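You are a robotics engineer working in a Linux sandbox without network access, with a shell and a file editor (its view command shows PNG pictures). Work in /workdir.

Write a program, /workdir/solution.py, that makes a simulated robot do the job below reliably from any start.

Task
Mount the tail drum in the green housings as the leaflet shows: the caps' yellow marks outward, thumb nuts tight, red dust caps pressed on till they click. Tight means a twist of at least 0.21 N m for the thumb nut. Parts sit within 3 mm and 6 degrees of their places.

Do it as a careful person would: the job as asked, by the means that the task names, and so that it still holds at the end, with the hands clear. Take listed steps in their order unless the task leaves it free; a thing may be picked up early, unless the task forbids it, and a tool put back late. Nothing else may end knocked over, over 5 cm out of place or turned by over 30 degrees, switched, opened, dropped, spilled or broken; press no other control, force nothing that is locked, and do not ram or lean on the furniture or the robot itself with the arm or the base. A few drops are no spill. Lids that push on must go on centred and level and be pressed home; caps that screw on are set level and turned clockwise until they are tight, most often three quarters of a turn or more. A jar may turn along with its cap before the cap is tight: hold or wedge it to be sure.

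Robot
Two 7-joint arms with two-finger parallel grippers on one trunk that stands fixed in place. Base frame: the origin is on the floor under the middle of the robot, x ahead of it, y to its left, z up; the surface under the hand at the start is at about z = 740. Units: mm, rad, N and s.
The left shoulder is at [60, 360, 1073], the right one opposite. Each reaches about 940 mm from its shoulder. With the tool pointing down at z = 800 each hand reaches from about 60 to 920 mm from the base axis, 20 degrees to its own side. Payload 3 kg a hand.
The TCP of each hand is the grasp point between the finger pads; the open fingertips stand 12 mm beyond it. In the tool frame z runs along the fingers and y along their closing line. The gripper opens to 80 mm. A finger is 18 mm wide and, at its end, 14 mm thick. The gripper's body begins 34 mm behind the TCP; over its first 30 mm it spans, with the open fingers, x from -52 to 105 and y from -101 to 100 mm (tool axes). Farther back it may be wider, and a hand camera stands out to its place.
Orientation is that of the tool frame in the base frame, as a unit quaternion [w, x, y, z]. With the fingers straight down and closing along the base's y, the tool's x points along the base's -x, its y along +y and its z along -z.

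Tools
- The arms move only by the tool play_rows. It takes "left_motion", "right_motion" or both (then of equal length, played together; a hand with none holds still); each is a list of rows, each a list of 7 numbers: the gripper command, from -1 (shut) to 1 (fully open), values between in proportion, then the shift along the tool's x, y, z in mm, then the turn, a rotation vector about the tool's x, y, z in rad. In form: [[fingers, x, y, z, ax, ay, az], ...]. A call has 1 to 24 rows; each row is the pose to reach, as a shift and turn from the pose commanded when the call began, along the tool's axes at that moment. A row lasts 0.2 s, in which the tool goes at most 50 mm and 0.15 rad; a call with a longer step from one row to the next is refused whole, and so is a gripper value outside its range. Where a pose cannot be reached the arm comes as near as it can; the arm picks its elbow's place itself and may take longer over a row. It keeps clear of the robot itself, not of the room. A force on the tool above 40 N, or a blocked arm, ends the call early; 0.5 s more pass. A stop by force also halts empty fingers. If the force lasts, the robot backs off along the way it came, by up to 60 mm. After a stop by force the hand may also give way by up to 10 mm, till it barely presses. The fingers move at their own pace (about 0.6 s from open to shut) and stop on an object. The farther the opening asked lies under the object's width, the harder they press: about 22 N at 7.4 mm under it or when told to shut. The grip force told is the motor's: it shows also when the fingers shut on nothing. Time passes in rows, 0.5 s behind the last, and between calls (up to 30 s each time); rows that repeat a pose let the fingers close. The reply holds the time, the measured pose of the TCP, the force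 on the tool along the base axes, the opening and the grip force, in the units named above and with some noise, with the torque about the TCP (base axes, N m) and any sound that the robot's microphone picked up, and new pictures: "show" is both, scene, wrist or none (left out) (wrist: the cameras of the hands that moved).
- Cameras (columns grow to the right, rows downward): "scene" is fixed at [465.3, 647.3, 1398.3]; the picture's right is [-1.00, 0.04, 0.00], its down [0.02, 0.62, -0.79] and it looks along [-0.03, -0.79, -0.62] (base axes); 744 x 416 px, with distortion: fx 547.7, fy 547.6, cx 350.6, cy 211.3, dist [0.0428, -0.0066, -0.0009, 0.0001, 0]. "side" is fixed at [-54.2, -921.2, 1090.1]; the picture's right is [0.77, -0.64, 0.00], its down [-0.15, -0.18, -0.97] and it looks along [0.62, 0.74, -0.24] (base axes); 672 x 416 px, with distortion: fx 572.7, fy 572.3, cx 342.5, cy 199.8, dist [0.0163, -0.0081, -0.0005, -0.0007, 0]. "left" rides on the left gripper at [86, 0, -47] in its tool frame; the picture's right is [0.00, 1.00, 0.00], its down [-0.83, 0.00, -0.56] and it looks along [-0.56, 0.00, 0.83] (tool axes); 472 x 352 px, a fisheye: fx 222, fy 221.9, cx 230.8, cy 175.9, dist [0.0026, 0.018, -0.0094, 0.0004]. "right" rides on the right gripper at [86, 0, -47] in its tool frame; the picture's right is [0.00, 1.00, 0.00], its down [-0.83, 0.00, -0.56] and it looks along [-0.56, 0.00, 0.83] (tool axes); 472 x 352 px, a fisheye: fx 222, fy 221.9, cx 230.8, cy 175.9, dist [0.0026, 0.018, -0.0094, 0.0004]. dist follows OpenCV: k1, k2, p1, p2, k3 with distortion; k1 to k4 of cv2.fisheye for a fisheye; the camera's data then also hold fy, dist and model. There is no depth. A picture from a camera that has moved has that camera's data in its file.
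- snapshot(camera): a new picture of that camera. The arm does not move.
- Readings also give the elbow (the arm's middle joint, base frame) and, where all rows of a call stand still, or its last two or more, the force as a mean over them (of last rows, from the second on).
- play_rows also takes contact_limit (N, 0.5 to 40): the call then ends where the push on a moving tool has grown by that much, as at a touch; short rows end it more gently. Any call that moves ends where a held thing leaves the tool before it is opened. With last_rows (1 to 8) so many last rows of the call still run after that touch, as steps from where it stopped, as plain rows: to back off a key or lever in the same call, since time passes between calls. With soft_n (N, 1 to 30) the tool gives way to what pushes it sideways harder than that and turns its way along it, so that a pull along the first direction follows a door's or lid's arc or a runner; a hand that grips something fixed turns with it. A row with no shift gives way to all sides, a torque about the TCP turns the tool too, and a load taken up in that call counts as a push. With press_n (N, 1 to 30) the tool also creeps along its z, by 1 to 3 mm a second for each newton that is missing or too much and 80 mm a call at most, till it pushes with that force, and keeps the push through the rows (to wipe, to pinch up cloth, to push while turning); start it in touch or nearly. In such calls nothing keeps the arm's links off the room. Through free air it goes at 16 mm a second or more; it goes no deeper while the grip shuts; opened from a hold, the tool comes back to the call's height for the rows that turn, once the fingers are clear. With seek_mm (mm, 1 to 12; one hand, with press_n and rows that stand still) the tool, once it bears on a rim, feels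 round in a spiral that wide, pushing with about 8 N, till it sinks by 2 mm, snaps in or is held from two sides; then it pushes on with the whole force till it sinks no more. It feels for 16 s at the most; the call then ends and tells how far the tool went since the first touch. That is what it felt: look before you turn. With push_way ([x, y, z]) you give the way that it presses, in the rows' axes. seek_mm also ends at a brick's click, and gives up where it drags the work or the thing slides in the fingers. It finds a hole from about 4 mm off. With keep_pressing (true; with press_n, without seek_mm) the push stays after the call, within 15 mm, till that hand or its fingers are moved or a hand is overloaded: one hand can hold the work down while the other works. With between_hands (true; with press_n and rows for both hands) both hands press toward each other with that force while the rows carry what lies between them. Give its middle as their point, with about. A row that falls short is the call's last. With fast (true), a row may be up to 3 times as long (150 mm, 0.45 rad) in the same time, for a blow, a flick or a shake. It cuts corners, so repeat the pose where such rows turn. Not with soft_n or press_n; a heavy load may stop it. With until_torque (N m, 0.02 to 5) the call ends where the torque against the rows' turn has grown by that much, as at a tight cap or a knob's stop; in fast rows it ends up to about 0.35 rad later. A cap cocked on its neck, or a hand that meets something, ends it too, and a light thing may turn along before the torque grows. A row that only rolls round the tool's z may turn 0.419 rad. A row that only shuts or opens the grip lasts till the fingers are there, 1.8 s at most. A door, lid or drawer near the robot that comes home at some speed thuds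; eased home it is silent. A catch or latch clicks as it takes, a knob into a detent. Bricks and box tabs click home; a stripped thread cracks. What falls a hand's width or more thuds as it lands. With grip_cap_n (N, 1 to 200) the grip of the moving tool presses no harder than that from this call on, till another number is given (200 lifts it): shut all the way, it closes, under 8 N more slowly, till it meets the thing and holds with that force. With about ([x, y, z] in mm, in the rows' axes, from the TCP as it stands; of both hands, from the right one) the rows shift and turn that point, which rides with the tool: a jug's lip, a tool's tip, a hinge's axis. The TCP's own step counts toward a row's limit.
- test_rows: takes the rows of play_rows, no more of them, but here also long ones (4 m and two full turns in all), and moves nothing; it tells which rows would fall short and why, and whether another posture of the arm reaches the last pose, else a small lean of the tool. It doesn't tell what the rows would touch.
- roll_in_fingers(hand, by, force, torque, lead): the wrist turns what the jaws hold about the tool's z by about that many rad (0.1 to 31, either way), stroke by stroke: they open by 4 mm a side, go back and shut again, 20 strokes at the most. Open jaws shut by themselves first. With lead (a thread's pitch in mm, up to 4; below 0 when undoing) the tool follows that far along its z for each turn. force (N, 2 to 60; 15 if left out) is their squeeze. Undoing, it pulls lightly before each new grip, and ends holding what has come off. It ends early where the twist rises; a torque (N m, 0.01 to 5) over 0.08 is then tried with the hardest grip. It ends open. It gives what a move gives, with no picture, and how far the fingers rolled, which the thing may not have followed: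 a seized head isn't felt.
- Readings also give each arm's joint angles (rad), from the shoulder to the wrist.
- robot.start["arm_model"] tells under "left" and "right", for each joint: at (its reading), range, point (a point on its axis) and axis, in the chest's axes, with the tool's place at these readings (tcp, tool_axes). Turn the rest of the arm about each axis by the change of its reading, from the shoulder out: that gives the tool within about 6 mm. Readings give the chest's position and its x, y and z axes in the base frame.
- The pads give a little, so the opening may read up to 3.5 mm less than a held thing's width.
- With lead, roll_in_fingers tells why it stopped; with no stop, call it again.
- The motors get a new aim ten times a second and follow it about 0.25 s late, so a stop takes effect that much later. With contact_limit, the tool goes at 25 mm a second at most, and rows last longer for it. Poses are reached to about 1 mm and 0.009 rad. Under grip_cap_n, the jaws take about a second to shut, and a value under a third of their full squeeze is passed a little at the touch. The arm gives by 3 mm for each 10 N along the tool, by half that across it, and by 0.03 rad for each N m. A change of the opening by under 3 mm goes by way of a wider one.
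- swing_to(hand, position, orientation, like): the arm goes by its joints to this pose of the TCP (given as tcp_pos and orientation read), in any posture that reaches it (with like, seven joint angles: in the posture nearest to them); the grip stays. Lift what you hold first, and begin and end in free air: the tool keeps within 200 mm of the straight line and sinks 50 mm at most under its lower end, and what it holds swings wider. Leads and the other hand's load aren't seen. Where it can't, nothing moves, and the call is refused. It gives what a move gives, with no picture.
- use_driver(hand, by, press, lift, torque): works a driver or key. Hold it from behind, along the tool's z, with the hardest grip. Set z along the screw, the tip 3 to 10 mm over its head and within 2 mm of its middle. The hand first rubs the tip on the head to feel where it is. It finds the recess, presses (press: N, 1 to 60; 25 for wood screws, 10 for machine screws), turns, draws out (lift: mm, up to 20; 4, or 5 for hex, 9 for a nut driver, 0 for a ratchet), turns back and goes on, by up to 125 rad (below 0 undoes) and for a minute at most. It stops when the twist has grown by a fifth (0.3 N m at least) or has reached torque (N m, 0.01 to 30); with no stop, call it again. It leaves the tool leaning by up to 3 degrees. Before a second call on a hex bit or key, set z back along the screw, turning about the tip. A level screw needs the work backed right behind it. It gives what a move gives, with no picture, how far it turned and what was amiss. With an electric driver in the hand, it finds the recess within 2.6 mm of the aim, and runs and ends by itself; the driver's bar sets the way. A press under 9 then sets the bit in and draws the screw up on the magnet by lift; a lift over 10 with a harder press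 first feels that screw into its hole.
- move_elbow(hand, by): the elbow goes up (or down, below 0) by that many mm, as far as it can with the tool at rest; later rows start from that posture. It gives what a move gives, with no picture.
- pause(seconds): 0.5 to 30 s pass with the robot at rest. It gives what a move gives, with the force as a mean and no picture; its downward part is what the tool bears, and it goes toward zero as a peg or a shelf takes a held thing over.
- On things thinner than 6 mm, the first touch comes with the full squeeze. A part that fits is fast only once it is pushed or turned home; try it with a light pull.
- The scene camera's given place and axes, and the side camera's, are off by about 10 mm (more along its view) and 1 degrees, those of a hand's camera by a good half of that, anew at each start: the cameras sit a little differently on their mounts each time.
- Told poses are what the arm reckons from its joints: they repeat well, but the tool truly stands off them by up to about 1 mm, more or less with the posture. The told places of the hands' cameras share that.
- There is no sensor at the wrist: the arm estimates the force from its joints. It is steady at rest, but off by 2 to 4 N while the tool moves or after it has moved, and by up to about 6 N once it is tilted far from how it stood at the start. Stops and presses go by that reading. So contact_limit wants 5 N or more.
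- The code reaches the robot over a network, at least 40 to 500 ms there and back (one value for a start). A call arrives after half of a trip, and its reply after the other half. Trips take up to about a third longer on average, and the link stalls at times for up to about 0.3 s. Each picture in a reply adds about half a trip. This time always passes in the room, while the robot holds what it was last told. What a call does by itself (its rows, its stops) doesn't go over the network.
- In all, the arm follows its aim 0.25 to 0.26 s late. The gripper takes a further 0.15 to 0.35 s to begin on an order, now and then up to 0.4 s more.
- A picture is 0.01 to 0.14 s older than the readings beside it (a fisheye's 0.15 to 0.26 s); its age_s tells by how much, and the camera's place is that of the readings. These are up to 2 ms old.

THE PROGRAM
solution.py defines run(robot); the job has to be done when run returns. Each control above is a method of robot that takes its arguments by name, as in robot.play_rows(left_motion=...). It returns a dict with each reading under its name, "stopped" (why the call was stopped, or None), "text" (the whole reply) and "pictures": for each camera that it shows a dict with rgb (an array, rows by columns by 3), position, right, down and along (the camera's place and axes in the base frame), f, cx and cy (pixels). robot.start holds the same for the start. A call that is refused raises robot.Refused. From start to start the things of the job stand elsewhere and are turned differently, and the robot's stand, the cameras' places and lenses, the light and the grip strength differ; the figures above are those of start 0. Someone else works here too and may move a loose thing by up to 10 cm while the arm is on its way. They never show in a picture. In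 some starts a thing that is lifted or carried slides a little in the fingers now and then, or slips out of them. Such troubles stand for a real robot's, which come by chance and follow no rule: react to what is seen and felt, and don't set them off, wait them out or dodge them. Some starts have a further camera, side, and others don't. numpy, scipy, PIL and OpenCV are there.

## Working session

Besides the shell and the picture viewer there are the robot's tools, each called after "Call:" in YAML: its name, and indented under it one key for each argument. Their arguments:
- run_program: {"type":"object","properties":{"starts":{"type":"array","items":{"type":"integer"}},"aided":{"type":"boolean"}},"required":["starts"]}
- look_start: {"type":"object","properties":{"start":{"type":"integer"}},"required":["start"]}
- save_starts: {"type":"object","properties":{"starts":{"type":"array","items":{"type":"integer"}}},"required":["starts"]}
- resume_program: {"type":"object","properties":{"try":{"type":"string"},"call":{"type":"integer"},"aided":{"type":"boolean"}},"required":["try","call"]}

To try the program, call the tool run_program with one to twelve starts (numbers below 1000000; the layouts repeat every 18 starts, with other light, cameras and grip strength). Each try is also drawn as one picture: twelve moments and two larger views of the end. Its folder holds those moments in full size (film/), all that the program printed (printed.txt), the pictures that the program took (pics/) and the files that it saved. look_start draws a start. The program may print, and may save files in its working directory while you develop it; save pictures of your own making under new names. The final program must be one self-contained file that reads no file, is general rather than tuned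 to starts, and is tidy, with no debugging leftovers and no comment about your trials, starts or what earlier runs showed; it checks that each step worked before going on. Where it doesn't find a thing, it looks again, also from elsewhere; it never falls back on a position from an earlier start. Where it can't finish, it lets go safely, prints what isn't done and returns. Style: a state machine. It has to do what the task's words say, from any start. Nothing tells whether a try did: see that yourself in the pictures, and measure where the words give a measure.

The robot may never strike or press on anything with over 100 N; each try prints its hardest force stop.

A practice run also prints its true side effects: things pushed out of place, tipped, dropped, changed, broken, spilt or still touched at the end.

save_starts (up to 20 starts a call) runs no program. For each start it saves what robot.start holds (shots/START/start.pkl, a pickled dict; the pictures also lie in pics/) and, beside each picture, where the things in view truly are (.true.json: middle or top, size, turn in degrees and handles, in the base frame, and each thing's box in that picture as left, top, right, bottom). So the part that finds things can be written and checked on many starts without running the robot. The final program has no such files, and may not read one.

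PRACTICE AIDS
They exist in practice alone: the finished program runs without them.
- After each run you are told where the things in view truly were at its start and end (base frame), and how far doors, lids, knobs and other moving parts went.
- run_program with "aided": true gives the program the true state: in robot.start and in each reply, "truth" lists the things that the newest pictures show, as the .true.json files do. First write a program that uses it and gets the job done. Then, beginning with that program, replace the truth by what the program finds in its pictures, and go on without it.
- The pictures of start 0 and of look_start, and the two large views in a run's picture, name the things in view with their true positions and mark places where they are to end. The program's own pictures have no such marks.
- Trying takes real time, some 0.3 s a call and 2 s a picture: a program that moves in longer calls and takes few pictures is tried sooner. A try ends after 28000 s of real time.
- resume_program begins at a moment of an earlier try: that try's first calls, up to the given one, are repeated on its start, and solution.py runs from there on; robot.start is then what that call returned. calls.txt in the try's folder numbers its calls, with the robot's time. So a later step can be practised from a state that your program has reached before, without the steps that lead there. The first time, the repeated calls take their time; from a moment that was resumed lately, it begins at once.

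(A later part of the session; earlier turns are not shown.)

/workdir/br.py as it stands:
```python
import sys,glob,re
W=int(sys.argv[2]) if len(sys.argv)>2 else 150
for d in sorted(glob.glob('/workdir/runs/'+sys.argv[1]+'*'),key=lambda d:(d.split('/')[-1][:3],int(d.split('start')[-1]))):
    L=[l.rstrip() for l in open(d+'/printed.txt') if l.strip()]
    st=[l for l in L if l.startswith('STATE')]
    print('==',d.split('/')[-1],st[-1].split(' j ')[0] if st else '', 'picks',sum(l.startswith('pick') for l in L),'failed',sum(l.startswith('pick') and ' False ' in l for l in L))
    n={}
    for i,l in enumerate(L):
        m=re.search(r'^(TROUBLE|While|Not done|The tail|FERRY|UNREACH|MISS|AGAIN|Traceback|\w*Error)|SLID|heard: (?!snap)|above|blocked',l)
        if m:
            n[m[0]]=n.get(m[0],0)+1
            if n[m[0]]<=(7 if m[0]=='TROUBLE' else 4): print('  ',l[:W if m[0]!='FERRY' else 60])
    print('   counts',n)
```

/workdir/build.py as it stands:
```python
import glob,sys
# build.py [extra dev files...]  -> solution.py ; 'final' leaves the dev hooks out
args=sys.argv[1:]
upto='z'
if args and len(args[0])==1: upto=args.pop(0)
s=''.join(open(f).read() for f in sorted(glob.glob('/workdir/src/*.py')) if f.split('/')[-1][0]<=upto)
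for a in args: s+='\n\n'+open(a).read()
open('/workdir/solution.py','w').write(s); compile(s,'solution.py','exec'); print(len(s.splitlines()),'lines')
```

```bash
cd /workdir && grep -v "^ *$" runs/045_start7/printed.txt | cut -c1-230
```

```text
stock [559.9  -78.84 784.03] drum(379,15,786)0.73 shaft(361,-144,767)0.60 spacer(596,-411,752)0.56 spacer(499,62,752)0.54 bearing(335,274,759)0.51 bearing(492,-228,747)0.36 disc(463,-255,743)0.68 disc(483,81,762)0.62 cap(419,98,73
TODO disc [ 463.98 -255.23  743.92] 0.018608484907453628 True
AGAIN disc [ 463.98 -255.23  743.92] -> (array([ 464.99, -255.07,  743.62]), array([-0., -0.,  1.]), 0.64)
pick right disc cost 1.6 False [ 464.99 -255.07  743.62] moved [ 1.    0.16 -0.3 ] merit 0.64 w 54.9 None t284
pick right disc cost 1.9 True [ 464.66 -255.32  743.66] moved [-0.32 -0.24  0.04] merit 0.65 w 44.5 [ 0.8  -0.   10.96] t295
   [144 t302] swing_to  []
   SWING right [ 510.    -0.1 1015.2] [0.15, 0.148, 0.267, 2.323, 1.742, 1.117, -2.47]
   hold v13 disc  [ 0.8  -0.   10.96] firm [-0.01  0.62  0.03] free [-0.04  0.63  0.05] ax [ 0.14 -0.    0.  ] 0.53
PASSED left disc [-0.33 -0.   26.79] [ 0. -1.  0.] 7.4
   hold v14 disc  [-0.33 -0.   26.79] firm [0.62 0.13 0.54] free [ 1.64  0.43 -0.12] ax [-0.    0.   -0.01] 0.50
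GOT left [ 509.14   33.23 1154.18] [ 0.01 -0.98  0.2 ]
   TRUE end disc [509.0, 32.0, 1154.0] 91.0 166
   hold v15 disc  [-0.33 -0.   26.79] firm [0.61 0.22 0.67] free [0.58 0.29 0.9 ] ax [-0.    0.   -0.02] 0.50
   [161 t328] play_rows stopped in row 3 (left hand): TOUCH []
FERRY put down disc [491.73 193.57 763.04]
   TRUE end disc [490.0, 193.0, 763.0] 30.0 179
TODO nut [575.96 268.09 747.47] 179.98180704178893 True
AGAIN nut [575.96 268.09 747.47] -> (array([575.98, 268.3 , 747.51]), array([-0., -0., -1.]), 0.5)
pick left nut cost 0.0 False [575.98 268.3  747.51] moved [0.02 0.21 0.04] merit 0.50 w 37.4 None t339
pick left nut cost 0.0 True [575.79 268.43 747.53] moved [-0.19  0.13  0.02] merit 0.46 w 27.0 [ 2.5  -0.    7.89] t351
   [179 t358] swing_to  []
   SWING left [ 509.9   -0.1 1014.7] [0.185, 0.147, 0.232, 2.327, 1.756, 1.126, -2.477]
   hold v21 nut  [ 2.5  -0.    7.89] firm [-0.71  0.61 -0.24] free [-1.87  0.52  0.45] ax [-0. -0.  0.] 0.83
   [182 t360] swing_to  []
   SWING right [ 378.6 -450.3 1009.4] [-0.408, -0.62, 0.136, 2.822, 0.101, 0.935, -0.705]
PASSED right nut [-0.08 -0.    9.25] [-0. -0. -1.] 27.2
   [192 t379] swing_to  []
   SWING left [ 379.4  449.8 1009.5] [-0.4, -0.616, 0.129, 2.82, 0.099, 0.935, -0.702]
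   hold v22 nut  [-0.08 -0.    9.25] firm [-0.25  0.39 -0.08] free [-1.3   0.38  0.42] ax [ 0.84 -0.    0.  ] 0.72
FERRY put down nut [335.83 157.64 747.53]
   TRUE thumb nut [336.0, 157.0, 747.0] 71.0 0
AGAIN nut [335.83 157.64 747.53] -> (array([335.74, 157.49, 747.38]), array([-0., -0.,  1.]), 0.67)
pick left nut cost 0.0 False [335.74 157.49 747.38] moved [-0.09 -0.15 -0.15] merit 0.67 w 37.0 None t404
pick left nut cost 0.0 True [336.32 157.55 747.33] moved [ 0.58  0.06 -0.05] merit 0.68 w 27.2 [-0.34 -0.    7.63] t417
   hold v28 nut  [-0.34 -0.    7.63] firm [0.02 0.5  0.11] free [-1.01  0.42  0.86] ax [0.21 0.01 0.  ] 0.78
GOT left [337.51 157.28 817.99] [0. 0. 1.]
   TRUE thumb nut [338.0, 156.0, 818.0] 71.0 0
   hold v29 nut  [-0.34 -0.    7.63] firm [-0.05  0.59  0.3 ] free [-1.27  0.49  1.18] ax [ 0.01 -0.    0.  ] 0.73
   [222 t426] play_rows stopped in row 3 (left hand): TOUCH []
FERRY put down nut [636.6  157.88 747.77]
   TRUE thumb nut [636.0, 157.0, 747.0] 86.0 0
TODO disc [483.3   81.44 762.65] 90.04614678714559 True
   [229 t438] swing_to  []
   SWING left [515.7  98.7 960.2] [0.372, 0.199, 0.056, 2.089, 0.332, 1.121, -2.412]
AGAIN disc [483.3   81.44 762.65] -> (array([484.15,  80.9 , 762.51]), array([-0.46,  0.89, -0.  ]), 0.63)
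pick left disc cost 1.2 False [484.15  80.9  762.51] moved [ 0.85 -0.54 -0.14] merit 0.63 w 17.1 None t445
pick left disc cost 1.2 True [482.88  80.3  762.53] moved [-1.27 -0.6   0.02] merit 0.61 w 7.2 [ 0.33  0.   25.6 ] t459
   hold v35 disc  [ 0.33  0.   25.6 ] firm [-0.07  0.77 -0.12] free [ 0.75  1.07 -1.23] ax [-0.03  0.    0.04] 0.80
GOT left [482.83  80.57 832.7 ] [-0.44  0.9   0.  ]
   TRUE end disc [484.0, 81.0, 833.0] -63.0 4
   hold v36 disc  [ 0.33  0.   25.6 ] firm [-0.21  0.79 -0.17] free [-0.85  0.81  0.09] ax [-0.03  0.    0.03] 0.76
FERRY put down disc [721.03 157.51 762.47]
   TRUE end disc [728.0, 145.0, 763.0] 31.0 57
```

```bash
cd /workdir && python build.py hook.py dev.py
```

```text
2395 lines
```

Call:
run_program:
  starts: [54,55,56,57,58,59,60,61,62,63]
  aided: true

```text
start 54: the program ran to its end; ended at 1788 s after 620 calls; force stops 0; side effects: none; picture: runs/046_start54/film.png
truly, at the start (base frame, mm): tail drum middle [415.0, -58.0, 786.0], turned -93.0 degrees; drum shaft middle [408.0, -218.0, 768.0], turned -93.0 degrees; brass spacer middle [476.0, 193.0, 753.0], turned -19.0 degrees; ball bearing middle [320.0, -119.0, 760.0], turned 147.0 degrees; end disc middle [396.0, 107.0, 780.0], turned -85.0 degrees; housing cap middle [602.0, 172.0, 763.0], turned 97.0 degrees; brass spacer middle [603.0, -478.0, 753.0], turned 124.0 degrees; ball bearing middle [497.0, -475.0, 760.0], turned -78.0 degrees; end disc middle [383.0, -445.0, 780.0], turned -77.0 degrees; housing cap middle [700.0, -442.0, 763.0], turned 166.0 degrees; dust cap middle [326.0, 173.0, 748.0], turned 107.0 degrees; thumb nut middle [426.0, 36.0, 747.0], turned -176.0 degrees; thumb nut middle [588.0, 34.0, 747.0], turned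 -27.0 degrees; dust cap middle [669.0, -208.0, 748.0], turned -77.0 degrees; thumb nut middle [556.0, -302.0, 747.0], turned -168.0 degrees; thumb nut middle [490.0, -380.0, 747.0], turned 74.0 degrees
truly, at the end (base frame, mm): tail drum middle [559.0, -128.0, 783.0], turned -90.0 degrees; drum shaft middle [559.0, -129.0, 783.0], turned 90.0 degrees; brass spacer middle [559.0, -77.0, 783.0], turned 90.0 degrees; ball bearing middle [559.0, -57.0, 784.0], turned -90.0 degrees; end disc middle [559.0, -45.0, 784.0], turned -90.0 degrees; housing cap middle [559.0, -53.0, 807.0], turned 90.0 degrees; brass spacer middle [559.0, -179.0, 783.0], turned 90.0 degrees; ball bearing middle [559.0, -200.0, 784.0], turned -90.0 degrees; end disc middle [559.0, -212.0, 783.0], turned -90.0 degrees; housing cap middle [559.0, -204.0, 807.0], turned -90.0 degrees; dust cap middle [559.0, -53.0, 828.0], turned 93.0 degrees; thumb nut middle [605.0, -53.0, 813.0], turned 164.0 degrees; thumb nut middle [513.0, -52.0, 813.0], turned -62.0 degrees; dust cap middle [559.0, -204.0, 828.0], turned 2.0 degrees; thumb nut middle [605.0, -205.0, 813.0], turned -162.0 degrees; thumb nut middle [513.0, -204.0, 813.0], turned 93.0 degrees

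start 55: the program ran to its end; ended at 561 s after 234 calls; force stops 0; side effects: none; picture: runs/046_start55/film.png
truly, at the start (base frame, mm): tail drum middle [658.0, 234.0, 768.0], turned 162.0 degrees; drum shaft middle [594.0, -57.0, 768.0], turned -90.0 degrees; brass spacer middle [773.0, 347.0, 753.0], turned 60.0 degrees; ball bearing middle [473.0, 292.0, 760.0], turned -3.0 degrees; end disc middle [535.0, 189.0, 780.0], turned -95.0 degrees; housing cap middle [782.0, 156.0, 763.0], turned -109.0 degrees; brass spacer middle [665.0, -437.0, 753.0], turned 65.0 degrees; ball bearing middle [715.0, -344.0, 760.0], turned 125.0 degrees; end disc middle [559.0, -285.0, 780.0], turned -98.0 degrees; housing cap middle [695.0, -239.0, 763.0], turned 120.0 degrees; dust cap middle [695.0, 297.0, 748.0], turned 168.0 degrees; thumb nut middle [735.0, 279.0, 747.0], turned 10.0 degrees; thumb nut middle [674.0, 349.0, 747.0], turned -84.0 degrees; dust cap middle [516.0, -410.0, 748.0], turned -166.0 degrees; thumb nut middle [828.0, -405.0, 747.0], turned -97.0 degrees; thumb nut middle [774.0, -347.0, 747.0], turned -57.0 degrees
truly, at the end (base frame, mm): tail drum middle [788.0, 235.0, 768.0], turned 120.0 degrees; drum shaft middle [784.0, 242.0, 767.0], turned 120.0 degrees; brass spacer middle [763.0, 279.0, 767.0], turned -60.0 degrees; ball bearing middle [473.0, 292.0, 760.0], turned -3.0 degrees; end disc middle [535.0, 189.0, 780.0], turned -95.0 degrees; housing cap middle [782.0, 156.0, 763.0], turned -109.0 degrees; brass spacer middle [652.0, -476.0, 753.0], turned -72.0 degrees; ball bearing middle [715.0, -344.0, 760.0], turned 125.0 degrees; end disc middle [559.0, -285.0, 780.0], turned -98.0 degrees; housing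 cap middle [695.0, -239.0, 763.0], turned 120.0 degrees; dust cap middle [695.0, 297.0, 748.0], turned 168.0 degrees; thumb nut middle [735.0, 279.0, 747.0], turned 10.0 degrees; thumb nut middle [674.0, 349.0, 747.0], turned -84.0 degrees; dust cap middle [516.0, -410.0, 748.0], turned -166.0 degrees; thumb nut middle [828.0, -405.0, 747.0], turned -97.0 degrees; thumb nut middle [774.0, -347.0, 747.0], turned -57.0 degrees

start 56: the program ran to its end; ended at 1914 s after 686 calls; force stops 0; side effects: none; picture: runs/046_start56/film.png
truly, at the start (base frame, mm): tail drum middle [602.0, 426.0, 768.0], turned -94.0 degrees; drum shaft middle [452.0, -20.0, 768.0], turned -90.0 degrees; brass spacer middle [362.0, 353.0, 753.0], turned 110.0 degrees; ball bearing middle [375.0, 90.0, 760.0], turned -135.0 degrees; end disc middle [404.0, 238.0, 780.0], turned -91.0 degrees; housing cap middle [675.0, 283.0, 763.0], turned 173.0 degrees; brass spacer middle [469.0, -327.0, 753.0], turned -144.0 degrees; ball bearing middle [367.0, 42.0, 760.0], turned 73.0 degrees; end disc middle [470.0, -250.0, 780.0], turned -83.0 degrees; housing cap middle [741.0, -217.0, 763.0], turned -38.0 degrees; dust cap middle [581.0, 214.0, 748.0], turned -158.0 degrees; thumb nut middle [716.0, 156.0, 747.0], turned 6.0 degrees; thumb nut middle [713.0, -12.0, 747.0], turned -70.0 degrees; dust cap middle [655.0, -197.0, 748.0], turned 109.0 degrees; thumb nut middle [566.0, -263.0, 747.0], turned -34.0 degrees; thumb nut middle [383.0, -283.0, 747.0], turned -109.0 degrees
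truly, at the end (base frame, mm): tail drum middle [609.0, 71.0, 783.0], turned -90.0 degrees; drum shaft middle [609.0, 71.0, 783.0], turned 90.0 degrees; brass spacer middle [609.0, 122.0, 783.0], turned -90.0 degrees; ball bearing middle [608.0, -1.0, 784.0], turned 90.0 degrees; end disc middle [610.0, 154.0, 784.0], turned -90.0 degrees; housing cap middle [610.0, 146.0, 807.0], turned 89.0 degrees; brass spacer middle [608.0, 20.0, 783.0], turned 90.0 degrees; ball bearing middle [609.0, 142.0, 784.0], turned -90.0 degrees; end disc middle [608.0, -13.0, 783.0], turned -90.0 degrees; housing cap middle [608.0, -5.0, 807.0], turned -90.0 degrees; dust cap middle [608.0, -5.0, 828.0], turned -127.0 degrees; thumb nut middle [654.0, -6.0, 813.0], turned -54.0 degrees; thumb nut middle [562.0, -5.0, 813.0], turned -42.0 degrees; dust cap middle [610.0, 146.0, 828.0], turned 139.0 degrees; thumb nut middle [655.0, 146.0, 813.0], turned -62.0 degrees; thumb nut middle [563.0, 147.0, 813.0], turned -107.0 degrees

start 57: the program ran to its end; ended at 647 s after 373 calls; force stops 1, the hardest at 40 N; side effects: none; picture: runs/046_start57/film.png
truly, at the start (base frame, mm): tail drum middle [558.0, 420.0, 768.0], turned 172.0 degrees; drum shaft middle [319.0, 9.0, 768.0], turned -82.0 degrees; brass spacer middle [622.0, 292.0, 753.0], turned -84.0 degrees; ball bearing middle [471.0, 337.0, 751.0], turned 1.0 degrees; end disc middle [439.0, 263.0, 780.0], turned -89.0 degrees; housing cap middle [514.0, 299.0, 763.0], turned 176.0 degrees; brass spacer middle [733.0, -204.0, 753.0], turned 4.0 degrees; ball bearing middle [419.0, -167.0, 760.0], turned 65.0 degrees; end disc middle [330.0, -279.0, 780.0], turned -100.0 degrees; housing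 cap middle [538.0, -214.0, 763.0], turned -17.0 degrees; dust cap middle [460.0, 215.0, 748.0], turned 176.0 degrees; thumb nut middle [337.0, 273.0, 747.0], turned 2.0 degrees; thumb nut middle [641.0, 162.0, 747.0], turned 24.0 degrees; dust cap middle [754.0, -196.0, 748.0], turned -139.0 degrees; thumb nut middle [440.0, -236.0, 747.0], turned -2.0 degrees; thumb nut middle [640.0, 49.0, 747.0], turned -61.0 degrees
truly, at the end (base frame, mm): tail drum middle [511.0, 40.0, 783.0], turned 90.0 degrees; drum shaft middle [511.0, 40.0, 783.0], turned 90.0 degrees; brass spacer middle [511.0, -10.0, 783.0], turned 90.0 degrees; ball bearing middle [511.0, -31.0, 784.0], turned -90.0 degrees; end disc middle [511.0, 123.0, 784.0], turned -90.0 degrees; housing cap middle [514.0, 299.0, 763.0], turned 176.0 degrees; brass spacer middle [511.0, 91.0, 783.0], turned 90.0 degrees; ball bearing middle [511.0, 111.0, 784.0], turned -90.0 degrees; end disc middle [330.0, -279.0, 780.0], turned -100.0 degrees; housing cap middle [538.0, -214.0, 763.0], turned -17.0 degrees; dust cap middle [460.0, 215.0, 748.0], turned 176.0 degrees; thumb nut middle [337.0, 273.0, 747.0], turned 2.0 degrees; thumb nut middle [641.0, 162.0, 747.0], turned 24.0 degrees; dust cap middle [753.0, -196.0, 748.0], turned -139.0 degrees; thumb nut middle [440.0, -236.0, 747.0], turned -2.0 degrees; thumb nut middle [640.0, 49.0, 747.0], turned -61.0 degrees

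start 58: the program ran to its end; ended at 276 s after 100 calls; force stops 0; side effects: none; picture: runs/046_start58/film.png
truly, at the start (base frame, mm): tail drum middle [514.0, 255.0, 768.0], turned -93.0 degrees; drum shaft middle [400.0, -90.0, 768.0], turned -90.0 degrees; brass spacer middle [477.0, 114.0, 753.0], turned 161.0 degrees; ball bearing middle [423.0, 139.0, 760.0], turned 6.0 degrees; end disc middle [360.0, 156.0, 779.0], turned -118.0 degrees; housing cap middle [625.0, 191.0, 763.0], turned 121.0 degrees; brass spacer middle [357.0, -353.0, 753.0], turned 36.0 degrees; ball bearing middle [574.0, -281.0, 760.0], turned 101.0 degrees; end disc middle [429.0, -318.0, 780.0], turned -119.0 degrees; housing cap middle [585.0, -391.0, 763.0], turned -9.0 degrees; dust cap middle [463.0, -107.0, 748.0], turned 86.0 degrees; thumb nut middle [686.0, 289.0, 747.0], turned 75.0 degrees; thumb nut middle [334.0, 97.0, 747.0], turned 95.0 degrees; dust cap middle [738.0, -310.0, 748.0], turned 83.0 degrees; thumb nut middle [336.0, -245.0, 747.0], turned 12.0 degrees; thumb nut middle [662.0, -101.0, 747.0], turned -95.0 degrees
truly, at the end (base frame, mm): tail drum middle [574.0, 354.0, 768.0], turned -159.0 degrees; drum shaft middle [400.0, -90.0, 768.0], turned -90.0 degrees; brass spacer middle [477.0, 114.0, 753.0], turned 161.0 degrees; ball bearing middle [563.0, -197.0, 760.0], turned 0.0 degrees; end disc middle [360.0, 156.0, 779.0], turned -118.0 degrees; housing cap middle [625.0, 191.0, 763.0], turned 121.0 degrees; brass spacer middle [357.0, -353.0, 753.0], turned 36.0 degrees; ball bearing middle [574.0, -281.0, 760.0], turned 101.0 degrees; end disc middle [429.0, -318.0, 780.0], turned -119.0 degrees; housing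 cap middle [585.0, -391.0, 763.0], turned -9.0 degrees; dust cap middle [463.0, -107.0, 748.0], turned 86.0 degrees; thumb nut middle [686.0, 289.0, 747.0], turned 75.0 degrees; thumb nut middle [334.0, 97.0, 747.0], turned 95.0 degrees; dust cap middle [738.0, -310.0, 748.0], turned 83.0 degrees; thumb nut middle [336.0, -245.0, 747.0], turned 12.0 degrees; thumb nut middle [662.0, -101.0, 747.0], turned -95.0 degrees

start 59: the program ran to its end; ended at 2002 s after 689 calls; force stops 0; side effects: none; picture: runs/046_start59/film.png
truly, at the start (base frame, mm): tail drum middle [531.0, 256.0, 768.0], turned -23.0 degrees; drum shaft middle [369.0, -44.0, 768.0], turned -94.0 degrees; brass spacer middle [416.0, 201.0, 753.0], turned -119.0 degrees; ball bearing middle [456.0, 111.0, 760.0], turned -12.0 degrees; end disc middle [410.0, 245.0, 780.0], turned -90.0 degrees; housing cap middle [640.0, 218.0, 763.0], turned 170.0 degrees; brass spacer middle [687.0, -182.0, 753.0], turned 75.0 degrees; ball bearing middle [354.0, -386.0, 760.0], turned -54.0 degrees; end disc middle [419.0, -295.0, 780.0], turned -96.0 degrees; housing cap middle [526.0, -195.0, 763.0], turned 159.0 degrees; dust cap middle [483.0, 222.0, 748.0], turned -114.0 degrees; thumb nut middle [347.0, 377.0, 747.0], turned -33.0 degrees; thumb nut middle [672.0, 7.0, 747.0], turned -60.0 degrees; dust cap middle [623.0, -177.0, 748.0], turned 131.0 degrees; thumb nut middle [612.0, -254.0, 747.0], turned -85.0 degrees; thumb nut middle [690.0, -112.0, 747.0], turned 178.0 degrees
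truly, at the end (base frame, mm): tail drum middle [560.0, 17.0, 783.0], turned -91.0 degrees; drum shaft middle [560.0, 18.0, 783.0], turned 89.0 degrees; brass spacer middle [560.0, -34.0, 783.0], turned 90.0 degrees; ball bearing middle [560.0, -54.0, 784.0], turned -91.0 degrees; end disc middle [561.0, 101.0, 784.0], turned -91.0 degrees; housing cap middle [561.0, 93.0, 807.0], turned 89.0 degrees; brass spacer middle [561.0, 68.0, 783.0], turned 89.0 degrees; ball bearing middle [561.0, 89.0, 784.0], turned 89.0 degrees; end disc middle [560.0, -66.0, 783.0], turned -91.0 degrees; housing cap middle [560.0, -59.0, 807.0], turned -90.0 degrees; dust cap middle [561.0, 93.0, 828.0], turned -145.0 degrees; thumb nut middle [514.0, -58.0, 813.0], turned 168.0 degrees; thumb nut middle [606.0, -59.0, 813.0], turned -38.0 degrees; dust cap middle [560.0, -59.0, 828.0], turned 161.0 degrees; thumb nut middle [515.0, 94.0, 813.0], turned -79.0 degrees; thumb nut middle [607.0, 93.0, 813.0], turned -116.0 degrees

start 60: the program ran to its end; ended at 289 s after 105 calls; force stops 0; side effects: none; picture: runs/046_start60/film.png
truly, at the start (base frame, mm): tail drum middle [638.0, 288.0, 768.0], turned -80.0 degrees; drum shaft middle [363.0, 57.0, 768.0], turned -84.0 degrees; brass spacer middle [433.0, 223.0, 753.0], turned -154.0 degrees; ball bearing middle [556.0, 449.0, 760.0], turned 40.0 degrees; end disc middle [376.0, 331.0, 780.0], turned -91.0 degrees; housing cap middle [279.0, 357.0, 763.0], turned -180.0 degrees; brass spacer middle [310.0, -111.0, 753.0], turned 147.0 degrees; ball bearing middle [270.0, -9.0, 760.0], turned 65.0 degrees; end disc middle [334.0, -268.0, 780.0], turned -112.0 degrees; housing cap middle [469.0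, -163.0, 763.0], turned -1.0 degrees; dust cap middle [484.0, 250.0, 748.0], turned 7.0 degrees; thumb nut middle [484.0, 290.0, 747.0], turned -169.0 degrees; thumb nut middle [636.0, 76.0, 747.0], turned 29.0 degrees; dust cap middle [623.0, -75.0, 748.0], turned -4.0 degrees; thumb nut middle [531.0, -157.0, 747.0], turned -7.0 degrees; thumb nut middle [622.0, 24.0, 747.0], turned 99.0 degrees
truly, at the end (base frame, mm): tail drum middle [683.0, 232.0, 778.0], turned 174.0 degrees; drum shaft middle [363.0, 57.0, 768.0], turned -84.0 degrees; brass spacer middle [596.0, -171.0, 753.0], turned -150.0 degrees; ball bearing middle [548.0, -218.0, 760.0], turned 30.0 degrees; end disc middle [376.0, 331.0, 780.0], turned -91.0 degrees; housing cap middle [279.0, 357.0, 763.0], turned -180.0 degrees; brass spacer middle [310.0, -111.0, 753.0], turned 147.0 degrees; ball bearing middle [270.0, -9.0, 760.0], turned 65.0 degrees; end disc middle [334.0, -268.0, 780.0], turned -112.0 degrees; housing cap middle [469.0, -163.0, 763.0], turned -1.0 degrees; dust cap middle [484.0, 250.0, 748.0], turned 7.0 degrees; thumb nut middle [484.0, 290.0, 747.0], turned -169.0 degrees; thumb nut middle [636.0, 76.0, 747.0], turned 29.0 degrees; dust cap middle [623.0, -75.0, 748.0], turned -4.0 degrees; thumb nut middle [531.0, -157.0, 747.0], turned -7.0 degrees; thumb nut middle [622.0, 24.0, 747.0], turned 99.0 degrees

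start 61: the program ran to its end; ended at 2040 s after 682 calls; force stops 0; side effects: none; picture: runs/046_start61/film.png
truly, at the start (base frame, mm): tail drum middle [381.0, 14.0, 786.0], turned -97.0 degrees; drum shaft middle [362.0, -145.0, 768.0], turned -97.0 degrees; brass spacer middle [615.0, 83.0, 753.0], turned -111.0 degrees; ball bearing middle [336.0, 273.0, 760.0], turned 154.0 degrees; end disc middle [410.0, 145.0, 780.0], turned -90.0 degrees; housing cap middle [420.0, 97.0, 763.0], turned -89.0 degrees; brass spacer middle [597.0, -415.0, 753.0], turned 15.0 degrees; ball bearing middle [340.0, -362.0, 760.0], turned 81.0 degrees; end disc middle [410.0, -405.0, 780.0], turned -90.0 degrees; housing cap middle [537.0, -305.0, 763.0], turned -32.0 degrees; dust cap middle [449.0, 9.0, 748.0], turned 111.0 degrees; thumb nut middle [562.0, 188.0, 747.0], turned 116.0 degrees; thumb nut middle [538.0, 269.0, 747.0], turned 155.0 degrees; dust cap middle [345.0, -267.0, 748.0], turned -171.0 degrees; thumb nut middle [438.0, -475.0, 747.0], turned 65.0 degrees; thumb nut middle [675.0, -117.0, 747.0], turned -10.0 degrees
truly, at the end (base frame, mm): tail drum middle [557.0, -78.0, 783.0], turned -90.0 degrees; drum shaft middle [557.0, -77.0, 783.0], turned 90.0 degrees; brass spacer middle [557.0, -128.0, 783.0], turned 90.0 degrees; ball bearing middle [557.0, -149.0, 784.0], turned -90.0 degrees; end disc middle [558.0, 5.0, 783.0], turned -90.0 degrees; housing cap middle [557.0, -153.0, 807.0], turned -90.0 degrees; brass spacer middle [558.0, -27.0, 783.0], turned -90.0 degrees; ball bearing middle [558.0, -6.0, 784.0], turned -90.0 degrees; end disc middle [557.0, -161.0, 784.0], turned -90.0 degrees; housing cap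 middle [558.0, -2.0, 807.0], turned 90.0 degrees; dust cap middle [557.0, -153.0, 828.0], turned 65.0 degrees; thumb nut middle [512.0, -2.0, 813.0], turned 57.0 degrees; thumb nut middle [604.0, -2.0, 813.0], turned 98.0 degrees; dust cap middle [558.0, -2.0, 828.0], turned -141.0 degrees; thumb nut middle [603.0, -154.0, 813.0], turned 38.0 degrees; thumb nut middle [511.0, -154.0, 813.0], turned 81.0 degrees

start 62: the program ran to its end; ended at 2060 s after 722 calls; force stops 2, the hardest at 40 N; side effects: none; picture: runs/046_start62/film.png
truly, at the start (base frame, mm): tail drum middle [583.0, 290.0, 768.0], turned -73.0 degrees; drum shaft middle [414.0, -109.0, 768.0], turned -91.0 degrees; brass spacer middle [687.0, 126.0, 753.0], turned 37.0 degrees; ball bearing middle [360.0, 265.0, 760.0], turned 15.0 degrees; end disc middle [410.0, 195.0, 780.0], turned -90.0 degrees; housing cap middle [519.0, 181.0, 763.0], turned 96.0 degrees; brass spacer middle [351.0, -221.0, 753.0], turned 51.0 degrees; ball bearing middle [342.0, -143.0, 760.0], turned 172.0 degrees; end disc middle [410.0, -339.0, 780.0], turned -90.0 degrees; housing cap middle [602.0, -199.0, 763.0], turned -106.0 degrees; dust cap middle [451.0, 125.0, 748.0], turned 107.0 degrees; thumb nut middle [673.0, 194.0, 747.0], turned 20.0 degrees; thumb nut middle [505.0, 274.0, 747.0], turned -14.0 degrees; dust cap middle [668.0, -31.0, 748.0], turned 56.0 degrees; thumb nut middle [435.0, -397.0, 747.0], turned 150.0 degrees; thumb nut middle [513.0, -303.0, 747.0], turned 144.0 degrees
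truly, at the end (base frame, mm): tail drum middle [556.0, -29.0, 783.0], turned -89.0 degrees; drum shaft middle [556.0, -29.0, 783.0], turned 91.0 degrees; brass spacer middle [555.0, 22.0, 783.0], turned -89.0 degrees; ball bearing middle [556.0, -100.0, 784.0], turned 90.0 degrees; end disc middle [555.0, 54.0, 784.0], turned -89.0 degrees; housing cap middle [555.0, 46.0, 807.0], turned 90.0 degrees; brass spacer middle [556.0, -79.0, 783.0], turned -90.0 degrees; ball bearing middle [555.0, 42.0, 784.0], turned -90.0 degrees; end disc middle [557.0, -112.0, 783.0], turned -89.0 degrees; housing cap middle [557.0, -104.0, 807.0], turned -89.0 degrees; dust cap middle [555.0, 46.0, 828.0], turned 93.0 degrees; thumb nut middle [509.0, 47.0, 813.0], turned -38.0 degrees; thumb nut middle [601.0, 48.0, 813.0], turned -71.0 degrees; dust cap middle [557.0, -104.0, 828.0], turned 118.0 degrees; thumb nut middle [602.0, -104.0, 813.0], turned -85.0 degrees; thumb nut middle [510.0, -105.0, 813.0], turned 164.0 degrees

start 63: the program ran to its end; ended at 1832 s after 646 calls; force stops 0; side effects: none; picture: runs/046_start63/film.png
truly, at the start (base frame, mm): tail drum middle [525.0, 301.0, 768.0], turned 67.0 degrees; drum shaft middle [426.0, -72.0, 768.0], turned -91.0 degrees; brass spacer middle [645.0, 259.0, 753.0], turned -90.0 degrees; ball bearing middle [359.0, 343.0, 760.0], turned 174.0 degrees; end disc middle [410.0, 167.0, 780.0], turned -82.0 degrees; housing cap middle [528.0, 173.0, 763.0], turned 130.0 degrees; brass spacer middle [426.0, -438.0, 753.0], turned -142.0 degrees; ball bearing middle [428.0, -203.0, 760.0], turned -78.0 degrees; end disc middle [354.0, -371.0, 780.0], turned -103.0 degrees; housing cap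 middle [327.0, -170.0, 763.0], turned -174.0 degrees; dust cap middle [333.0, 256.0, 748.0], turned 103.0 degrees; thumb nut middle [674.0, 307.0, 747.0], turned -29.0 degrees; thumb nut middle [669.0, 126.0, 747.0], turned 61.0 degrees; dust cap middle [397.0, -401.0, 748.0], turned 88.0 degrees; thumb nut middle [606.0, -193.0, 747.0], turned 121.0 degrees; thumb nut middle [669.0, -184.0, 747.0], turned -83.0 degrees
truly, at the end (base frame, mm): tail drum middle [557.0, -28.0, 783.0], turned 89.0 degrees; drum shaft middle [557.0, -28.0, 783.0], turned 89.0 degrees; brass spacer middle [557.0, -78.0, 783.0], turned 90.0 degrees; ball bearing middle [558.0, 43.0, 784.0], turned -91.0 degrees; end disc middle [558.0, 55.0, 783.0], turned -91.0 degrees; housing cap middle [557.0, -104.0, 807.0], turned -91.0 degrees; brass spacer middle [558.0, 23.0, 783.0], turned -91.0 degrees; ball bearing middle [556.0, -100.0, 784.0], turned 89.0 degrees; end disc middle [556.0, -112.0, 783.0], turned -91.0 degrees; housing cap middle [558.0, 48.0, 807.0], turned 89.0 degrees; dust cap middle [558.0, 48.0, 828.0], turned 73.0 degrees; thumb nut middle [512.0, 48.0, 813.0], turned -101.0 degrees; thumb nut middle [604.0, 47.0, 813.0], turned -56.0 degrees; dust cap middle [557.0, -104.0, 828.0], turned -137.0 degrees; thumb nut middle [510.0, -104.0, 813.0], turned 108.0 degrees; thumb nut middle [602.0, -105.0, 813.0], turned -15.0 degrees
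```

```bash
cd /workdir && python br.py 046
```

```text
== 046_start54 STATE FINISH t1782 call 615 picks 20 failed 3
   FERRY put down spacer [ 336.97 -205.29  753.29]
   AGAIN cap [ 706.38 -442.79  740.02] -> (array([ 705.13, -443.49,  740.1 ]), array([0., 0., 1.]), 0.24)
   AGAIN dust cap [ 670.51 -208.01  747.93] -> (array([ 664.74, -280.52,  747.88]), array([-0.,  0.,  1.]), 0.7)
   The tail drum is mounted.
   counts {'FERRY': 1, 'AGAIN': 2, 'The tail': 1}
== 046_start55 STATE FINISH t522 call 218 picks 14 failed 9
   TROUBLE While taking up the drum: the spacer slipped out of the fingers. t87 call 25 views 28
   AGAIN spacer [ 652.79 -475.01  752.54] -> (array([ 652.31, -474.63,  752.65]), array([0., 0., 1.]), 0.43)
   FERRY put down spacer [ 497.73 -188.82  753.26]
   AGAIN spacer [ 652.42 -474.5   752.84] -> None
   TROUBLE While putting on the spacers and bearings: a spacer is not where it was. t340 call 140 views 75
   AGAIN spacer [ 652.87 -474.84  752.51] -> (array([ 652.33, -474.54,  752.63]), array([ 0., -0.,  1.]), 0.48)
   AGAIN spacer [ 651.3  -474.46  752.48] -> None
   TROUBLE While putting on the spacers and bearings: a spacer is not where it was. t391 call 165 views 89
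   TROUBLE While putting on the spacers and bearings: a spacer is not where it was. t434 call 182 views 100
   TROUBLE While putting on the spacers and bearings: a spacer is not where it was. t476 call 199 views 111
   TROUBLE While putting on the spacers and bearings: a spacer is not where it was. t522 call 218 views 122
   Not done: putting on the spacers and bearings; setting the drum into the housings; fitting the end discs; fitting the caps; fitting and tightening the
   FERRY put down drum [784.63 233.04 768.19]
   counts {'TROUBLE': 6, 'AGAIN': 10, 'FERRY': 2, 'Not done': 1}
== 046_start56 STATE FINISH t1907 call 679 picks 25 failed 4
   FERRY put down spacer [ 541.63 -171.55  753.05]
   FERRY put down spacer [ 602.06 -172.22  753.34]
   FERRY put down nut [495.17 247.94 747.23]
   AGAIN nut [495.17 247.94 747.23] -> (array([495.41, 248.17, 747.61]), array([-0.,  0.,  1.]), 0.64)
   FERRY put down nut [ 543.18 -171.6   748.14]
   AGAIN nut [ 543.18 -171.6   748.14] -> (array([ 543.43, -171.4 ,  747.5 ]), array([-0., -0.,  1.]), 0.68)
   AGAIN dust cap [ 601.63 -172.02  748.08] -> (array([ 602.58, -170.36,  748.28]), array([0., 0., 1.]), 0.66)
   The tail drum is mounted.
   counts {'FERRY': 5, 'AGAIN': 3, 'The tail': 1}
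== 046_start57 STATE FINISH t641 call 366 picks 11 failed 1
   FERRY put down spacer [ 491.26 -162.24  753.46]
   FERRY put down spacer [ 670.43 -172.99  753.47]
      hold v34 bearing SLID [-0.01 -0.    7.72] firm [0.02 0.07 1.11] free [1.4  0.16 0.35] ax [-10.84  -0.02   1.03] 0.61
   FERRY put down bearing [ 621.98 -125.89  749.97]
   AGAIN bearing [ 621.98 -125.89  749.97] -> (array([ 625.06, -124.02,  746.95]), array([0., 0., 1.]), 0.54)
   TROUBLE While fitting the end discs: a move was stopped in row 1 (left hand): the force on the tool passed its limit at 40 N (the readings are from af
   TROUBLE While fitting the end discs: the left bearing does not go in against its lip. t474 call 270 views 108
   TROUBLE While fitting the end discs: the left bearing does not go in against its lip. t528 call 300 views 120
   TROUBLE While fitting the end discs: the left bearing does not go in against its lip. t586 call 334 views 132
   TROUBLE While fitting the end discs: the left bearing does not go in against its lip. t641 call 366 views 144
   Not done: fitting the end discs; fitting the caps; fitting and tightening the thumb nuts; pressing on the dust caps; the last look at the work.
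   counts {'FERRY': 3, 'SLID': 1, 'AGAIN': 1, 'TROUBLE': 5, 'Not done': 1}
== 046_start58 STATE FINISH t270 call 95 picks 2 failed 1
   FERRY put down bearing [ 563.98 -201.29  760.48]
   AGAIN drum [514.18 255.6  768.04] -> (array([565.4 , 307.6 , 768.31]), array([ 0.94,  0.34, -0.  ]), 0.29)
   AGAIN drum [565.4  307.6  768.31] -> None
   TROUBLE While taking up the drum: a drum is not where it was. t112 call 44 views 35
   AGAIN drum [574.72 353.92 768.09] -> None
   TROUBLE While taking up the drum: a drum is not where it was. t152 call 56 views 46
   AGAIN drum [575.54 353.98 768.06] -> None
   TROUBLE While taking up the drum: a drum is not where it was. t193 call 69 views 57
   TROUBLE While taking up the drum: a drum is not where it was. t232 call 82 views 68
   TROUBLE While taking up the drum: a drum is not where it was. t270 call 95 views 79
   Not done: taking up the drum; putting the shaft through the drum; putting on the spacers and bearings; setting the drum into the housings; fitting the
   counts {'FERRY': 1, 'AGAIN': 6, 'TROUBLE': 5, 'Not done': 1}
== 046_start59 STATE FINISH t1994 call 682 picks 26 failed 6
   FERRY put down spacer [ 348.84 -212.88  753.49]
   FERRY put down spacer [ 672.74 -236.4   753.05]
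   FERRY put down bearing [ 720.2  -285.5   759.89]
   UNREACHABLE left [348. 377. 756.] (row 22: joint 4 at its end ; short by 54.0 mm and 0.0 rad; another posture of the arm reaches the last pose)
   UNREACHABLE left [348. 377. 756.] (row 22: joint 4 at its end ; short by 54.0 mm and 0.0 rad; another posture of the arm reaches the last pose)
   UNREACHABLE left [348. 376. 756.] (row 21: joint 4 at its end ; short by 54.0 mm and 0.0 rad; another posture of the arm reaches the last pose)
   UNREACHABLE left [348. 376. 756.] (row 21: joint 4 at its end ; short by 55.0 mm and 0.0 rad; another posture of the arm reaches the last pose)
   FERRY put down nut [ 350.02 -214.57  748.19]
   AGAIN nut [ 350.02 -214.57  748.19] -> (array([ 350.12, -216.32,  747.27]), array([-0., -0.,  1.]), 0.64)
   The tail drum is mounted.
   counts {'FERRY': 4, 'UNREACH': 6, 'AGAIN': 1, 'The tail': 1}
== 046_start60 STATE FINISH t284 call 101 picks 3 failed 0
   FERRY put down spacer [ 598.69 -172.95  752.77]
   FERRY put down bearing [ 550.36 -220.28  760.16]
      [58 t138] play_rows stopped in row 10 (left hand): the held thing left the tool ['heard: thud']
   TROUBLE While taking up the drum: the drum slipped out of the fingers. t139 call 59 views 34
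   AGAIN bearing [665.95 225.21 759.97] -> None
   TROUBLE While taking up the drum: a bearing is not where it was. t178 call 71 views 45
   AGAIN drum [682.21 232.57 768.04] -> None
   TROUBLE While taking up the drum: a drum is not where it was. t217 call 83 views 56
   TROUBLE While taking up the drum: no drum is seen within reach. t227 call 87 views 64
   AGAIN bearing [665.77 225.55 759.98] -> None
   TROUBLE While taking up the drum: a bearing is not where it was. t284 call 101 views 75
   Not done: taking up the drum; putting the shaft through the drum; putting on the spacers and bearings; setting the drum into the housings; fitting the
   counts {'FERRY': 2, 'heard: ': 1, 'TROUBLE': 5, 'AGAIN': 3, 'Not done': 1}
== 046_start61 STATE FINISH t2032 call 674 picks 24 failed 3
   FERRY put down spacer [ 420.94 -239.89  754.06]
   FERRY put down bearing [ 635.57 -322.09  760.13]
   FERRY put down nut [ 609.65 -322.5   747.18]
   AGAIN nut [ 609.65 -322.5   747.18] -> (array([ 610.32, -321.97,  747.57]), array([-0., -0.,  1.]), 0.66)
   FERRY put down nut [ 671.79 -321.35  747.58]
   AGAIN nut [ 671.79 -321.35  747.58] -> (array([ 670.37, -320.85,  747.61]), array([-0.,  0.,  1.]), 0.65)
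   AGAIN dust cap [ 430.94 -212.12  748.39] -> (array([ 431.85, -210.71,  748.26]), array([-0.,  0.,  1.]), 0.67)
   The tail drum is mounted.
   counts {'FERRY': 5, 'AGAIN': 3, 'The tail': 1}
== 046_start62 STATE FINISH t2053 call 715 picks 24 failed 4
   FERRY put down spacer [ 493.1  -190.96  752.94]
   TROUBLE While taking up the drum: the drum slipped out of the fingers. t110 call 41 views 31
   AGAIN drum [586.39 287.25 767.82] -> (array([586.7 , 287.22, 767.63]), array([-0.27,  0.96, -0.  ]), 0.63)
   TROUBLE While taking up the drum: the drum slipped out of the fingers. t168 call 62 views 44
   AGAIN drum [591.66 282.09 767.95] -> (array([592.06, 282.14, 767.51]), array([-0.25,  0.97, -0.  ]), 0.63)
      hold v60 drum SLID [ 0.02 -0.    1.4 ] firm [-0.25  0.74 -2.46] free [-0.26  0.74 -2.46] ax [-0.01  0.01 -0.98] 0.73
   AGAIN cap [ 603.45 -199.1   740.05] -> (array([ 617.5 , -265.24,  739.88]), array([-0., -0.,  1.]), 0.48)
   TROUBLE While fitting and tightening the thumb nuts: a move was stopped in row 3 (left hand): the force on the tool passed its limit at 40 N (the read
   TROUBLE While looking round again: a move was stopped in row 4 (left hand): the held thing left the tool; the commanded pose is now the measured one. 
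   TROUBLE While fitting and tightening the thumb nuts: a move was stopped in row 3 (left hand): the force on the tool passed its limit at 40 N (the read
   TROUBLE While looking round again: a move was stopped in row 4 (left hand): the held thing left the tool; the commanded pose is now the measured one. 
   FERRY put down dust cap [ 536.32 -226.19  747.71]
   AGAIN dust cap [ 536.32 -226.19  747.71] -> (array([ 538.6 , -226.02,  748.1 ]), array([-0., -0.,  1.]), 0.66)
   The tail drum is mounted.
   counts {'FERRY': 2, 'TROUBLE': 6, 'AGAIN': 4, 'SLID': 1, 'The tail': 1}
== 046_start63 STATE FINISH t1826 call 639 picks 20 failed 1
   FERRY put down spacer [ 479.21 -272.25  753.43]
   FERRY put down spacer [ 492.74 -200.14  753.21]
   FERRY put down bearing [ 551.57 -213.22  760.7 ]
   AGAIN spacer [ 479.21 -272.25  753.43] -> (array([ 470.  , -271.57,  752.99]), array([ 0., -1., -0.]), 0.55)
      hold v158 dust cap SLID [-0.59  0.    6.28] firm [-0.18  1.07  0.11] free [-1.23  1.04  0.67] ax [-2.49 -0.01  0.06] 0.68
   The tail drum is mounted.
   counts {'FERRY': 3, 'AGAIN': 1, 'SLID': 1, 'The tail': 1}
```

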